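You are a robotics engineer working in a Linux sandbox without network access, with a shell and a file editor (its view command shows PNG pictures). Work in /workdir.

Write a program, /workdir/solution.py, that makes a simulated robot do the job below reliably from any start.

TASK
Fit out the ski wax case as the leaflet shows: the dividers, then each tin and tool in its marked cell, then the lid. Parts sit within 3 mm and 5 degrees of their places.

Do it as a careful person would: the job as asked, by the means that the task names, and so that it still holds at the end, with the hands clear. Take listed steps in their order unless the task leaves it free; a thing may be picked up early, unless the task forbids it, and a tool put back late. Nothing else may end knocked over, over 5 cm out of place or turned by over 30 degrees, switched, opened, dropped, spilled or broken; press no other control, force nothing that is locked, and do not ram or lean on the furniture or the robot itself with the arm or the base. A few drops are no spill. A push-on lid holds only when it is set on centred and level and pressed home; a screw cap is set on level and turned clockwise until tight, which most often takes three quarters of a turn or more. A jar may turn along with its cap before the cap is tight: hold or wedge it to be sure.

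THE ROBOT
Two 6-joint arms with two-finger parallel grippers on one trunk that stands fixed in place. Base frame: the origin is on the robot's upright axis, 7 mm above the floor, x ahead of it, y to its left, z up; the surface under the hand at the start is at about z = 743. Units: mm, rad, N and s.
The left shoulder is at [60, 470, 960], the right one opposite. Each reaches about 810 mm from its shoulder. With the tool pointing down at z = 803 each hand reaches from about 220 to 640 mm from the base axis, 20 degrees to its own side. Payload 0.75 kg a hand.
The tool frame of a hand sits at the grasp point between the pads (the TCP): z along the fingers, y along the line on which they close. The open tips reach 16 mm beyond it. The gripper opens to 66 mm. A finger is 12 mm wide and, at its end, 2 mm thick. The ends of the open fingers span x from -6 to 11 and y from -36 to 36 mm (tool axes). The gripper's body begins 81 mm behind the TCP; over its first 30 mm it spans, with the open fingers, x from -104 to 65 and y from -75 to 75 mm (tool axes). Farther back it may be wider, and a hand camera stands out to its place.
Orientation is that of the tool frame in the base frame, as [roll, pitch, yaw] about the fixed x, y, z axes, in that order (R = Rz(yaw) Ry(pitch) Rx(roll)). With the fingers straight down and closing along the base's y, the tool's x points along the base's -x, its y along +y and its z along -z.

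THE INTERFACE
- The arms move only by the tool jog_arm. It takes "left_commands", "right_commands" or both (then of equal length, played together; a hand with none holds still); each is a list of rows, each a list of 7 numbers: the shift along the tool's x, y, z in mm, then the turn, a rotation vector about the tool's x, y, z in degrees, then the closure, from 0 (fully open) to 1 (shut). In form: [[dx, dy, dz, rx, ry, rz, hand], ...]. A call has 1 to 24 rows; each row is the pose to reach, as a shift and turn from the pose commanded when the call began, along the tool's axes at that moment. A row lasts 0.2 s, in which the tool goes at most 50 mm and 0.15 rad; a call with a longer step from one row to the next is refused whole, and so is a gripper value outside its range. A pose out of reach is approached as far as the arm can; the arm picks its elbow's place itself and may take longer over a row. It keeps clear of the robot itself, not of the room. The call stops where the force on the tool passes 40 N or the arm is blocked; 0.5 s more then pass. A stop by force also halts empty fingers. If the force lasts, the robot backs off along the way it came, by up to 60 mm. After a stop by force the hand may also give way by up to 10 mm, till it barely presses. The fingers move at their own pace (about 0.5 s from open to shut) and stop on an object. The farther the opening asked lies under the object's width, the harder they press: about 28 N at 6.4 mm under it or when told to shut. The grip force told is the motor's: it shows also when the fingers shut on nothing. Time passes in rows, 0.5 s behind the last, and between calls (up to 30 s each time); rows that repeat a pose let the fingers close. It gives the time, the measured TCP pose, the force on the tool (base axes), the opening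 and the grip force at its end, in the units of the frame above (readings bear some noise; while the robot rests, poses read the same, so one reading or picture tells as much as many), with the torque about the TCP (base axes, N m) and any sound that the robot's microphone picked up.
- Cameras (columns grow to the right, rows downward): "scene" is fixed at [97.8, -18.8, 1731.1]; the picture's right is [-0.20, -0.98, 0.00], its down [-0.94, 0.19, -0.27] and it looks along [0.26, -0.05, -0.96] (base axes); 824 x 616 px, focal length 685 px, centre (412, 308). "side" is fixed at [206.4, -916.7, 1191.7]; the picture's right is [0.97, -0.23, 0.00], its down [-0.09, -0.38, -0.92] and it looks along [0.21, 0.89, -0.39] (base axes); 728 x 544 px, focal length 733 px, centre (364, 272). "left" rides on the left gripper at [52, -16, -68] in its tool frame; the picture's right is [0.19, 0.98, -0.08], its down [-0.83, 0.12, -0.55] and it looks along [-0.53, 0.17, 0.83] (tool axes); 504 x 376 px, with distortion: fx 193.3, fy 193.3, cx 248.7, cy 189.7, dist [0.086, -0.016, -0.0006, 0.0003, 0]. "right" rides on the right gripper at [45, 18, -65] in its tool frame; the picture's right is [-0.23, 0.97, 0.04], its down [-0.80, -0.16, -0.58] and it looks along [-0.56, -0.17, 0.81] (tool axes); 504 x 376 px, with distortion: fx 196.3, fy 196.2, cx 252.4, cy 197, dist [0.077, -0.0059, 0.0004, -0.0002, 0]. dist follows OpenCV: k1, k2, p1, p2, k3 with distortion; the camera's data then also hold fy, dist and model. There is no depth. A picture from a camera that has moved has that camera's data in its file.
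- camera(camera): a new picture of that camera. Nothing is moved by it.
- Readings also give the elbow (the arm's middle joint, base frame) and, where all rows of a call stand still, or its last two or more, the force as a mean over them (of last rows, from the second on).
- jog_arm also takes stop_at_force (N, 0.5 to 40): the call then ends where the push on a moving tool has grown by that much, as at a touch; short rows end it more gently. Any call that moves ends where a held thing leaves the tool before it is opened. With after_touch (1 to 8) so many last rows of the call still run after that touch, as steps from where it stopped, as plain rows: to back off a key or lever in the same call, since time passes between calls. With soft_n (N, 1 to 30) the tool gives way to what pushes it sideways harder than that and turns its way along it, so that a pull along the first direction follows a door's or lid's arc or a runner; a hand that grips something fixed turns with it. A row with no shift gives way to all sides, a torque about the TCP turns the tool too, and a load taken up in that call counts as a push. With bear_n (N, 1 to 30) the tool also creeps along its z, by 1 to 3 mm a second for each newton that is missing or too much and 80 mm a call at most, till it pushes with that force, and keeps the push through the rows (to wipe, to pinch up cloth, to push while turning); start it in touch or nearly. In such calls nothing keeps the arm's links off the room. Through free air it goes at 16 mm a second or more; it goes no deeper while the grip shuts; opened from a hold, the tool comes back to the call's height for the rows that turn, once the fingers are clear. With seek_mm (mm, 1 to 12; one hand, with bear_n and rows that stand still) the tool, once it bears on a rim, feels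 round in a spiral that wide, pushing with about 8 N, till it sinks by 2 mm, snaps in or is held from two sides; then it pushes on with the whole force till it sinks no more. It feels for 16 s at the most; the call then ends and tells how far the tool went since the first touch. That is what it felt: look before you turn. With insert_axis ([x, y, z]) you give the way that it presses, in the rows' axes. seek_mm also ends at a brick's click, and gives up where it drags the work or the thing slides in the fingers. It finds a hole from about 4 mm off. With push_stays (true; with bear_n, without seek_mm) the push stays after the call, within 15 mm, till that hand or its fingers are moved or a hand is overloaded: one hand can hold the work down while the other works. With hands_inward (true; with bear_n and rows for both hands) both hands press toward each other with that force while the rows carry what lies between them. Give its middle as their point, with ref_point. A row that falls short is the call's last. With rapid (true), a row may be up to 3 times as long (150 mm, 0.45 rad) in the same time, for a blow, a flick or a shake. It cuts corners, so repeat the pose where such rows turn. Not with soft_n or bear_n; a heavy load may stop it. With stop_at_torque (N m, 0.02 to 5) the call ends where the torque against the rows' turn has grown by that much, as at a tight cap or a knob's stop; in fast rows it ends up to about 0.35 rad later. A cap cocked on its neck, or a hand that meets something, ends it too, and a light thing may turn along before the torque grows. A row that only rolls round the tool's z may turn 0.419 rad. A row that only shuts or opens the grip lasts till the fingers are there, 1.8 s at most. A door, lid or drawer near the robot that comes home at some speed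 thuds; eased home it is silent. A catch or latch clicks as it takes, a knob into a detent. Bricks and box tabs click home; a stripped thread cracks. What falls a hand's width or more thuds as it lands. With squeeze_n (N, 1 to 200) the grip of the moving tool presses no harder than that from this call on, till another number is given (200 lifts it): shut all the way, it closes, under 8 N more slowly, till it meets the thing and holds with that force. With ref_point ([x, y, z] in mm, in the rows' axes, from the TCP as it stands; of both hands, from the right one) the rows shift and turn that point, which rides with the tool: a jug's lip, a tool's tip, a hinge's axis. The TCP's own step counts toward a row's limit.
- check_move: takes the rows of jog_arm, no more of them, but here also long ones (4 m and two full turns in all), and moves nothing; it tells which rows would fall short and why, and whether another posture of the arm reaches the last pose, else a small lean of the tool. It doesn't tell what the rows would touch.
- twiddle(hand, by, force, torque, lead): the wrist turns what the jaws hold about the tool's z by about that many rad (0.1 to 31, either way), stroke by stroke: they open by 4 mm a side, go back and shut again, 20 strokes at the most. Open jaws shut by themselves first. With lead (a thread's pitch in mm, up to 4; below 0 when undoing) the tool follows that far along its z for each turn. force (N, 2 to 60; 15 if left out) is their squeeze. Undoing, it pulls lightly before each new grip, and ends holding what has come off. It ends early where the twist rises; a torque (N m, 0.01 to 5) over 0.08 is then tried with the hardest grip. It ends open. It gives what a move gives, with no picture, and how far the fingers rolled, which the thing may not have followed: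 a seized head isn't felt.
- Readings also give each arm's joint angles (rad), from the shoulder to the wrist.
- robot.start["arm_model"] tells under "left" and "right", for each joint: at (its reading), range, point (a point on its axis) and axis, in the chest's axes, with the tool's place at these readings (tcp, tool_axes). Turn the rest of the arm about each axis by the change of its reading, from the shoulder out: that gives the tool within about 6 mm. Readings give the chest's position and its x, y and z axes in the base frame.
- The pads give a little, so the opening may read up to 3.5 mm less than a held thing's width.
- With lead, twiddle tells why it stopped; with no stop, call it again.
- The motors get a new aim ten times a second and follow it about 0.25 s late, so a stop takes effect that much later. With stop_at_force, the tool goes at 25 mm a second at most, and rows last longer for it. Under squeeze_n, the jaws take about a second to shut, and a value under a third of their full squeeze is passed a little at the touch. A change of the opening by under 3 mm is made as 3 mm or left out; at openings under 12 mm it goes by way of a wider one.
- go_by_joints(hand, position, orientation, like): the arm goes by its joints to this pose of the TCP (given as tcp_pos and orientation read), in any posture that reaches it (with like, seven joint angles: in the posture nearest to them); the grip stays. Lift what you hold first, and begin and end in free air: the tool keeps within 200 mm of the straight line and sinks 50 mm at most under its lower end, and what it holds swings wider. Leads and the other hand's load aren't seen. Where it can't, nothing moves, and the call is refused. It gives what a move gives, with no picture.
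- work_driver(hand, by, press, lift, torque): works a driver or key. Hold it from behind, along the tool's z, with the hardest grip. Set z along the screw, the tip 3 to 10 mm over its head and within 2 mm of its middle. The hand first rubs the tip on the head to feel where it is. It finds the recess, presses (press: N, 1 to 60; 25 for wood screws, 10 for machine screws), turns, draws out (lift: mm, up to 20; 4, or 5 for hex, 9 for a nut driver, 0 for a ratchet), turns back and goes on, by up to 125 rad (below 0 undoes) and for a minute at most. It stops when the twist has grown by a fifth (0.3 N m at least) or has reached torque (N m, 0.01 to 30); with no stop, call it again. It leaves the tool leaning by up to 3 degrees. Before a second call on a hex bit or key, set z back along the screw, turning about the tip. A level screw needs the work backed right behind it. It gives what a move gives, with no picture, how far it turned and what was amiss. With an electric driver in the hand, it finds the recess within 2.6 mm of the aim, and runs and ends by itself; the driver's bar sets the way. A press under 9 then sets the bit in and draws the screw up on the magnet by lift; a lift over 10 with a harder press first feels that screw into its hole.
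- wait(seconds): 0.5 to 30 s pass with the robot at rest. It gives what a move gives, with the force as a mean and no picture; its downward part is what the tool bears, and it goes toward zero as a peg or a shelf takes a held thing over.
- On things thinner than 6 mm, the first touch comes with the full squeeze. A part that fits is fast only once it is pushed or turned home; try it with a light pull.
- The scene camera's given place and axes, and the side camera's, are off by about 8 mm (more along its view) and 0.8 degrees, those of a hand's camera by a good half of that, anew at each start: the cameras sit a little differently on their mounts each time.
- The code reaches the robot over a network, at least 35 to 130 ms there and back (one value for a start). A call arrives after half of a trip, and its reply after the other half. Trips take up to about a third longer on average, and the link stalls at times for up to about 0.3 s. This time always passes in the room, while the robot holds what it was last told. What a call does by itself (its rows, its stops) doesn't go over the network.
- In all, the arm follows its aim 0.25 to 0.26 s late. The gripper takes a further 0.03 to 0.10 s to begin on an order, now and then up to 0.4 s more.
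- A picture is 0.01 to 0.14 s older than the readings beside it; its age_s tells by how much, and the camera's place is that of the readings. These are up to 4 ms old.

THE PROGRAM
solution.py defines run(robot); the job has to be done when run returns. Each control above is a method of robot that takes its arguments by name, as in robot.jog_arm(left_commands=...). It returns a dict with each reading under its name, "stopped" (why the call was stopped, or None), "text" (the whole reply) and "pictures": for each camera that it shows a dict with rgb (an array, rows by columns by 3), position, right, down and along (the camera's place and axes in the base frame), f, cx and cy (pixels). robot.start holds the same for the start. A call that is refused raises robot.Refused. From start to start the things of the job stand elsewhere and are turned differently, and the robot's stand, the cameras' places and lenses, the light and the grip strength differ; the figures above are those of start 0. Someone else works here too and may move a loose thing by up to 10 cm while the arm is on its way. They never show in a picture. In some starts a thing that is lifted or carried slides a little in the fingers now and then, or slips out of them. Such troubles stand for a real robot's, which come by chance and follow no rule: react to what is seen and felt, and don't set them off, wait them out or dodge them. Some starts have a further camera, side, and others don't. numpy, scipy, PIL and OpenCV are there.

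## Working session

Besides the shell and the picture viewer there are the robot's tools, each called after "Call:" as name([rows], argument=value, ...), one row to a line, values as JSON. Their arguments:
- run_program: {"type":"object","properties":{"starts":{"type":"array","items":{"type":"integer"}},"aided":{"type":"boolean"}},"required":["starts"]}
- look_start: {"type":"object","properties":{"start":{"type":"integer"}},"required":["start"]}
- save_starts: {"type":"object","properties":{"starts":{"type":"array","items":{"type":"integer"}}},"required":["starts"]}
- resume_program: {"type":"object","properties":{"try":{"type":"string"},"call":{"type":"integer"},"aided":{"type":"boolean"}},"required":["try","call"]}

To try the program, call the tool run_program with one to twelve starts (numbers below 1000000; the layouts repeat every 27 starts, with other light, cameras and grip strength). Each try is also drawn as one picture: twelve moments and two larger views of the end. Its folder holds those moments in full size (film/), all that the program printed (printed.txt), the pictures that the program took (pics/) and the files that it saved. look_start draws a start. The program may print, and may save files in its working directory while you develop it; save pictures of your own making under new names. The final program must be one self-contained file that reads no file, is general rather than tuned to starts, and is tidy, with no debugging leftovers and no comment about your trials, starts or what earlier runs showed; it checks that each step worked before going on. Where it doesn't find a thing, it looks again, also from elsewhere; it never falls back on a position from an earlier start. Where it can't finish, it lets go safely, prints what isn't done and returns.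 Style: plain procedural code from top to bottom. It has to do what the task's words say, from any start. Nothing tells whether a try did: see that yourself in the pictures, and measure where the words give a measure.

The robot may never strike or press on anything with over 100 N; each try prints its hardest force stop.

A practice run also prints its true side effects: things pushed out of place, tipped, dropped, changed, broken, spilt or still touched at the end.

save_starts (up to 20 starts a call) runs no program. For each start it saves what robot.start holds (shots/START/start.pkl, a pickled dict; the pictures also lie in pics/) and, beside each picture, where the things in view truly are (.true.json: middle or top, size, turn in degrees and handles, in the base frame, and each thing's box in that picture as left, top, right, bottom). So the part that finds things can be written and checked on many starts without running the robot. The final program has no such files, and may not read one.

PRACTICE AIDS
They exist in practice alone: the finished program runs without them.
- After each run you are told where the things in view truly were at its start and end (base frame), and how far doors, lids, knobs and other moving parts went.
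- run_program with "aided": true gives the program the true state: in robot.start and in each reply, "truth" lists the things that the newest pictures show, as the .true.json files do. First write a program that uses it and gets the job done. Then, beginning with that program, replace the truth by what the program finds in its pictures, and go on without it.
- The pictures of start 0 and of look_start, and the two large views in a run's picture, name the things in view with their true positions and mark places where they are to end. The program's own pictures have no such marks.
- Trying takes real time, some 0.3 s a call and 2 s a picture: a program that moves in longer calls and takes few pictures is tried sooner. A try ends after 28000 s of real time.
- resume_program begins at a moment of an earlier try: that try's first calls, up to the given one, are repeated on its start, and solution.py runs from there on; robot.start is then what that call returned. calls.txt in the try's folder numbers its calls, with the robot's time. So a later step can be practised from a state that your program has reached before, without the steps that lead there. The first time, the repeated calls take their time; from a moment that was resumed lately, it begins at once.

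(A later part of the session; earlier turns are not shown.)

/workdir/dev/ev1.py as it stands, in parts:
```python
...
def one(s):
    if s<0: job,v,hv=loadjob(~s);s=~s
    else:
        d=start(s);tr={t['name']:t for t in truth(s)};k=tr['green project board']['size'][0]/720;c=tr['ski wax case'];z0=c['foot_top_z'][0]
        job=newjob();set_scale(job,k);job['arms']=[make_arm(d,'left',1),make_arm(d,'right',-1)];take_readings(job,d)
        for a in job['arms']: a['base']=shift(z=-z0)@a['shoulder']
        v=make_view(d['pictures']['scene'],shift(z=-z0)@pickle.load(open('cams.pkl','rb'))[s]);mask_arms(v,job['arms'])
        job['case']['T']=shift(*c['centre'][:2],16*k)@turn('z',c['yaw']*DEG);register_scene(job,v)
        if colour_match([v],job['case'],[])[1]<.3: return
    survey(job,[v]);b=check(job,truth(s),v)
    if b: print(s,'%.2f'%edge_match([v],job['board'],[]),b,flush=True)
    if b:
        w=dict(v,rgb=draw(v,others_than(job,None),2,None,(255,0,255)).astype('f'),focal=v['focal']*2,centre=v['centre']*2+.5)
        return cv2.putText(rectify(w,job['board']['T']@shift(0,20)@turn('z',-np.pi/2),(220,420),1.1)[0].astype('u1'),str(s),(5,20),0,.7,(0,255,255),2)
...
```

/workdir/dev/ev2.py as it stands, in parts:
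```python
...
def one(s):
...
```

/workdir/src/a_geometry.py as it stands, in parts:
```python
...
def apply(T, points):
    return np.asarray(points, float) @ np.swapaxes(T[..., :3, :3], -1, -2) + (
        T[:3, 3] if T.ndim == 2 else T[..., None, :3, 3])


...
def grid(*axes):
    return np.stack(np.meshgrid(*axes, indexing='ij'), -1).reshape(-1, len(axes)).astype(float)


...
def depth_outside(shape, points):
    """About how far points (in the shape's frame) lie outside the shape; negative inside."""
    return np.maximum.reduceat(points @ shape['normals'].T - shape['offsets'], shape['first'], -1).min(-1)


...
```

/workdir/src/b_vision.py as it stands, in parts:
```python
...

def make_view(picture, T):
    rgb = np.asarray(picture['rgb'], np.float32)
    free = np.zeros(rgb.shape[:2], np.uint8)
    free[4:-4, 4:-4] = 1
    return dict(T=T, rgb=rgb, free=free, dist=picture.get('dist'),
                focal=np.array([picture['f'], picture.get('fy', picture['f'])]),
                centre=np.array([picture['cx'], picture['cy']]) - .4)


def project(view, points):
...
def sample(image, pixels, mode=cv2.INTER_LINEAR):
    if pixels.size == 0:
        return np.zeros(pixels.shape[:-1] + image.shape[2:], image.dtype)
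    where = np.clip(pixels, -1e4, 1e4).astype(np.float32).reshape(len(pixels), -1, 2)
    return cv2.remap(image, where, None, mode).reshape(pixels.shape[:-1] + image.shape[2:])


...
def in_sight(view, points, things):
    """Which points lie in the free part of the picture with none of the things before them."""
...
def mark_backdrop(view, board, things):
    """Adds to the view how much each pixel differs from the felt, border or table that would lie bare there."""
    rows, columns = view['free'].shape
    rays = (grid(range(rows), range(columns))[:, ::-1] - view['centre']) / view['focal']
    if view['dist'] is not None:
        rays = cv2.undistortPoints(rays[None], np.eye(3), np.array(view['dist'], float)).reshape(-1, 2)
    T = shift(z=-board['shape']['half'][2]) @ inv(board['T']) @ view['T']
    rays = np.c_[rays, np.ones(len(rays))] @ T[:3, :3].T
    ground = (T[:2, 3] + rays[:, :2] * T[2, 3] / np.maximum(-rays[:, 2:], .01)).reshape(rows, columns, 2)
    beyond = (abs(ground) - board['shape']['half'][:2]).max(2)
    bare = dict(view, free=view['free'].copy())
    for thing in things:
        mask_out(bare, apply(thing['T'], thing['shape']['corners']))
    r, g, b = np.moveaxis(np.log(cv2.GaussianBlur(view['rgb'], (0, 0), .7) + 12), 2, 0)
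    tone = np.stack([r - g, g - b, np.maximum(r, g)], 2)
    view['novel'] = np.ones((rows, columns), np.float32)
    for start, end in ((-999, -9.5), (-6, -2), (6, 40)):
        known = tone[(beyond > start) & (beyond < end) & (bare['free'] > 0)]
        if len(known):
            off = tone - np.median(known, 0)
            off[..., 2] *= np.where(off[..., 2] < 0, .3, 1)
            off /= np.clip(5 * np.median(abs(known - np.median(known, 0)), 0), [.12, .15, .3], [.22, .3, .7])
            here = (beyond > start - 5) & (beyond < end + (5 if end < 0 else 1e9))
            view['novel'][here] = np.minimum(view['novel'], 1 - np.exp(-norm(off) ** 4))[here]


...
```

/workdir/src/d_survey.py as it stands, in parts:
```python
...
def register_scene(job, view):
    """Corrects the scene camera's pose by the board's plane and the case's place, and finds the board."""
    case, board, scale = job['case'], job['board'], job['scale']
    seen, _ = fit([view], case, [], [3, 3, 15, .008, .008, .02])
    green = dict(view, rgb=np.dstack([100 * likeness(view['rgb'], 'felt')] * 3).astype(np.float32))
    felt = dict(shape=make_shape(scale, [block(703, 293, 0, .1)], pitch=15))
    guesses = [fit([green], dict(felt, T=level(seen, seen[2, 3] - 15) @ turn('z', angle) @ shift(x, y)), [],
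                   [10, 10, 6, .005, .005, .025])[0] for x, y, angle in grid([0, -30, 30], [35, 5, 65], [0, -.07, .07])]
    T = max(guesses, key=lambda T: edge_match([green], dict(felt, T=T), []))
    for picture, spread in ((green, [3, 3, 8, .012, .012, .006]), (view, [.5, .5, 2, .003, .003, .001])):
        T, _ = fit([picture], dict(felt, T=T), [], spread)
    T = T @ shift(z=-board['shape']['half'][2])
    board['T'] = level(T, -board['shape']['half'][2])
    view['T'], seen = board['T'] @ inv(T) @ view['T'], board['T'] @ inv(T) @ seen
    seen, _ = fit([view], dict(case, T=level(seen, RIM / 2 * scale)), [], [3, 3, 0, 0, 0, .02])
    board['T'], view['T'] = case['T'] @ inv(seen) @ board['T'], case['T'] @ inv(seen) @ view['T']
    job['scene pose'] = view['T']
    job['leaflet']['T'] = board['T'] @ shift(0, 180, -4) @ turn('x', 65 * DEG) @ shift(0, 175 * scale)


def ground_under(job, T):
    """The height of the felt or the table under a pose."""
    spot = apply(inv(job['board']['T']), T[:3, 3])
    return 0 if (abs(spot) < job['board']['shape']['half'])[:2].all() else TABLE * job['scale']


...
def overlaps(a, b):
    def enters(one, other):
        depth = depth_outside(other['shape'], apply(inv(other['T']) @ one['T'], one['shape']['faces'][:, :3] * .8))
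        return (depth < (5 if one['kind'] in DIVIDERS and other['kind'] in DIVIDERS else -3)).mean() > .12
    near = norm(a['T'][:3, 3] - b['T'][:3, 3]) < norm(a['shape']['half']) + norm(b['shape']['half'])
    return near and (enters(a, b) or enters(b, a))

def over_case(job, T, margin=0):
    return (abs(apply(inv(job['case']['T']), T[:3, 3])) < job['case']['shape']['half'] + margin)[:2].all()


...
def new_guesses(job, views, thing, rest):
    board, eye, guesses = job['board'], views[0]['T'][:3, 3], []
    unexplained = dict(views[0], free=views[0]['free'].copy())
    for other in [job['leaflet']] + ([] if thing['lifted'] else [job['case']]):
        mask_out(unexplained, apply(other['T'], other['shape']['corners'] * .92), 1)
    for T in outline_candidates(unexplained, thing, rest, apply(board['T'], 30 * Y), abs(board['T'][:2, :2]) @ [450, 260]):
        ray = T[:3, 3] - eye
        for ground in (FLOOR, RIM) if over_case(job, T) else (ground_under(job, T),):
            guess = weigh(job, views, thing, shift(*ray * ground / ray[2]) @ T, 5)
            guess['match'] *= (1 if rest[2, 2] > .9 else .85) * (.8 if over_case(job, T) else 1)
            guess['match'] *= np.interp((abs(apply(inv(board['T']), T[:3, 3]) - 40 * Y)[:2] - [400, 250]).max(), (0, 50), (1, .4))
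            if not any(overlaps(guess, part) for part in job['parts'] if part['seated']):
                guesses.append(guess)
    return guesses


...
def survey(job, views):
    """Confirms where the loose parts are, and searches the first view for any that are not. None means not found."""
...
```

View /workdir/v/a.png

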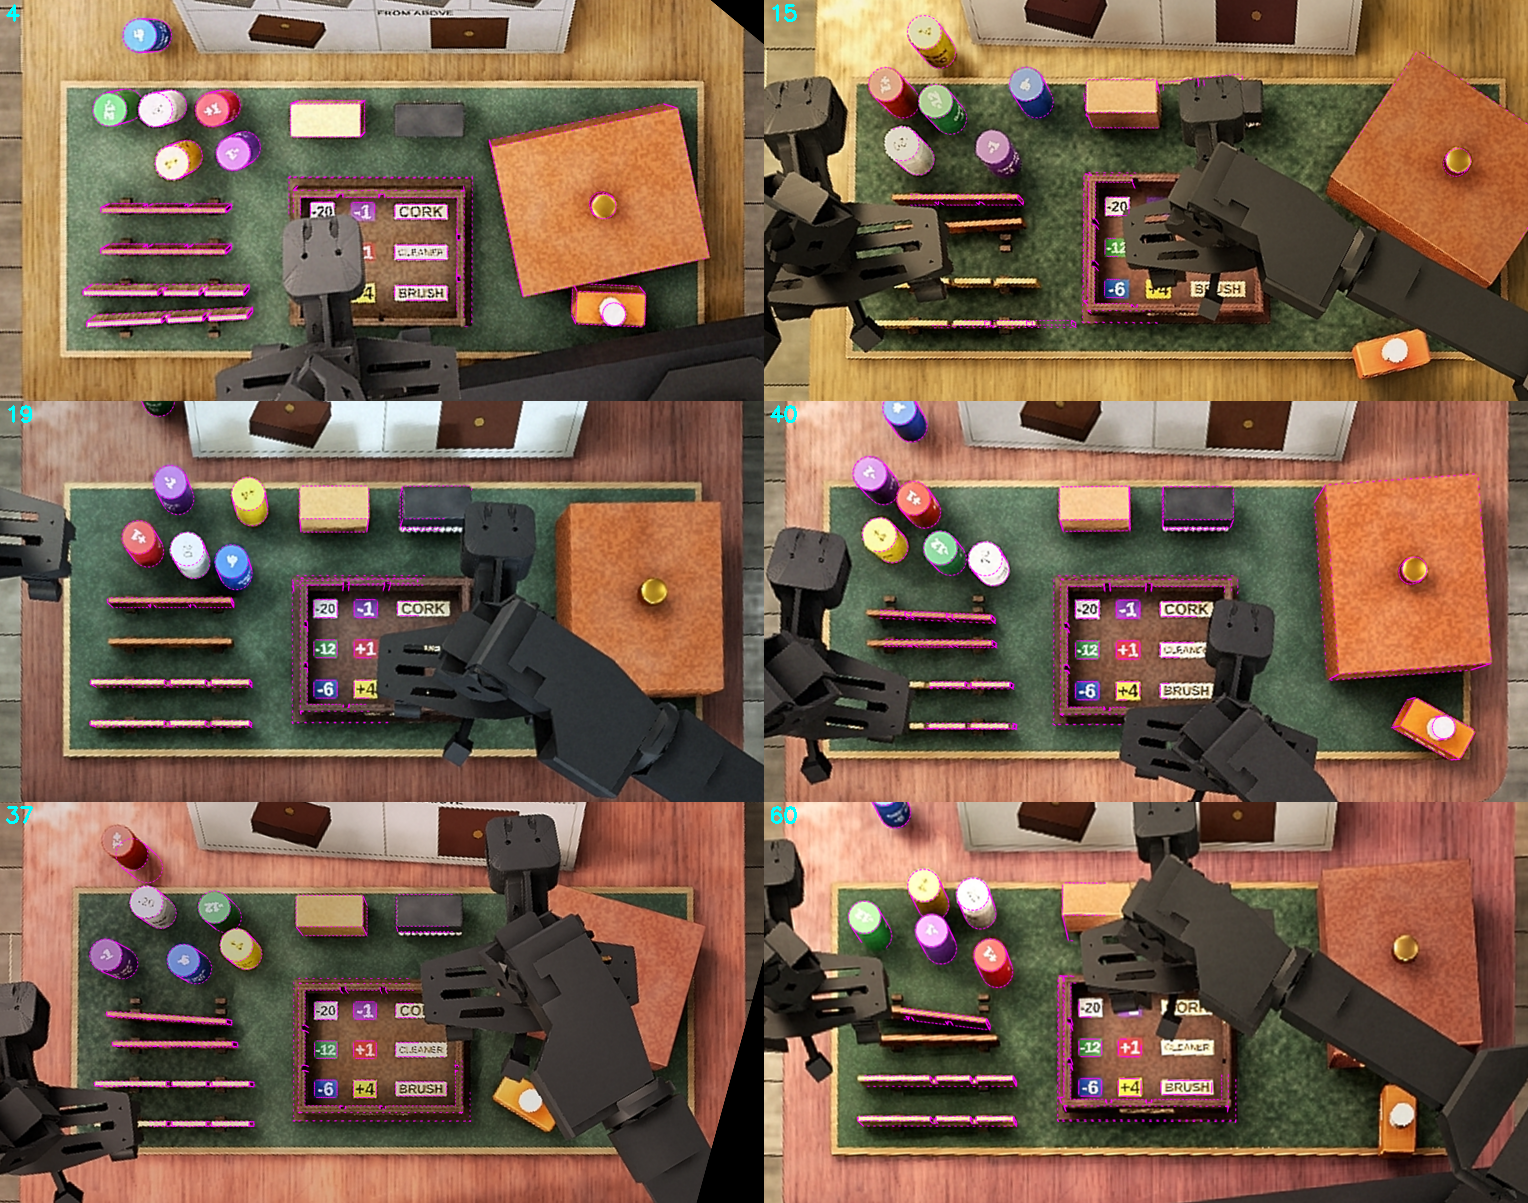

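```bash
cd /workdir/src; python - <<'E'
s=open('d_survey.py').read()
s=s.replace("((green, [3, 3, 8, .012, .012, .006]), (view, [.5, .5, 2, .003, .003, .001]))","((green, [3, 3, 8, .006, .01, .006]), (view, [1, 1, 4, .008, .006, .002]))")
s=s.replace("""    def enters(one, other):
        depth = depth_outside(other['shape'], apply(inv(other['T']) @ one['T'], one['shape']['faces'][:, :3] * .8))
        return (depth < (5 if one['kind'] in DIVIDERS and other['kind'] in DIVIDERS else -3)).mean() > .12
""","""    def enters(one, other):
        depth = depth_outside(other['shape'], apply(inv(other['T']) @ one['T'], one['shape']['faces'][:, :3] * .8))
        thin = (one['kind'] in DIVIDERS) + (other['kind'] in DIVIDERS)
        return (depth < (-3, -1, 8)[thin]).mean() > (.12, .12, .2)[thin]
""")
s=s.replace("apply(other['T'], other['shape']['corners'] * .92), 1)","apply(other['T'], other['shape']['corners'] * (.92 if other is job['leaflet'] else 1)), 3)")
s=s.replace("for ground in (FLOOR, RIM) if over_case(job, T) else","for ground in (FLOOR, RIM)[:2 * thing['lifted']] if over_case(job, T) else")
s=s.replace("def ground_under(",'''def white_balance(job, views):
    """Colour gains that make the leaflet's paper grey in these views."""
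    leaflet = job['leaflet']
    points = apply(leaflet['T'], grid(np.linspace(-.7, .7, 20), np.linspace(-.8, .3, 14), [1]) * leaflet['shape']['half'])
    rgb = np.concatenate([sample(view['rgb'], project(view, points[in_sight(view, points, [])])) for view in views])
    if len(rgb) < 60:
        return np.ones(3)
    paper = np.median(rgb[rgb.min(1) >= np.median(rgb.min(1))], 0) + 1
    return np.minimum(paper.max() / paper, 1.3) ** .8


def ground_under(''')
open('d_survey.py','w').write(s)
s=open('b_vision.py').read()
s=s.replace("""def make_view(picture, T):
    rgb = np.asarray(picture['rgb'], np.float32)""","""def make_view(picture, T, gains=1.0):
    rgb = np.minimum(np.asarray(picture['rgb']) * gains, 255).astype(np.float32)""")
s=s.replace("[.12, .15, .3], [.22, .3, .7]","[.1, .13, .3], [.16, .25, .7]")
open('b_vision.py','w').write(s)
s=open('../dev/ev1.py').read()
s=s.replace("    survey(job,[v])","    v['rgb']=np.minimum(v['rgb']*white_balance(job,[v]),255).astype('f');survey(job,[v])")
open('../dev/ev1.py','w').write(s)
E
cd ../dev; python prep.py; (python ev1.py > ev1.txt 2>&1 &)
```

```text
0 scale 0.9910 0.9903 19 [1.94 3.39 4.31] [-14.59 -21.47  -1.62  -1.2    0.77  -0.2 ] 0.57 6
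8 scale 0.9571 0.9597 20 [2.31 3.08 5.21] [14.84 -3.35 25.04  0.   -0.84  2.02] 0.79 6
21 scale 0.9369 0.9403 19 [1.39 2.03 3.19] [-11.43 -13.57  -5.42  -0.57   0.44   0.4 ] 0.57 6
25 scale 0.9259 0.9236 20 [1.91 3.38 5.59] [-2.12  1.3  20.32  0.07  0.19  1.43] 0.83 5
10 scale 0.9460 0.9472 20 [1.86 2.88 3.52] [-9.32 -6.66  2.78 -0.34  0.36 -2.05] 0.92 6
14 scale 0.9821 0.9861 20 [2.05 3.46 6.14] [-1.01  2.94  9.25  0.12  0.06 -0.71] 0.58 5
17 scale 0.9475 0.9486 20 [1.89 3.18 3.81] [  0.23  -6.42 -19.2   -0.41  -0.14  -1.32] 0.72 6
4 scale 0.9890 0.9833 19 [1.86 2.35 2.8 ] [ -3.25  -1.3  -18.56  -0.11   0.28   0.4 ] 0.82 6
```

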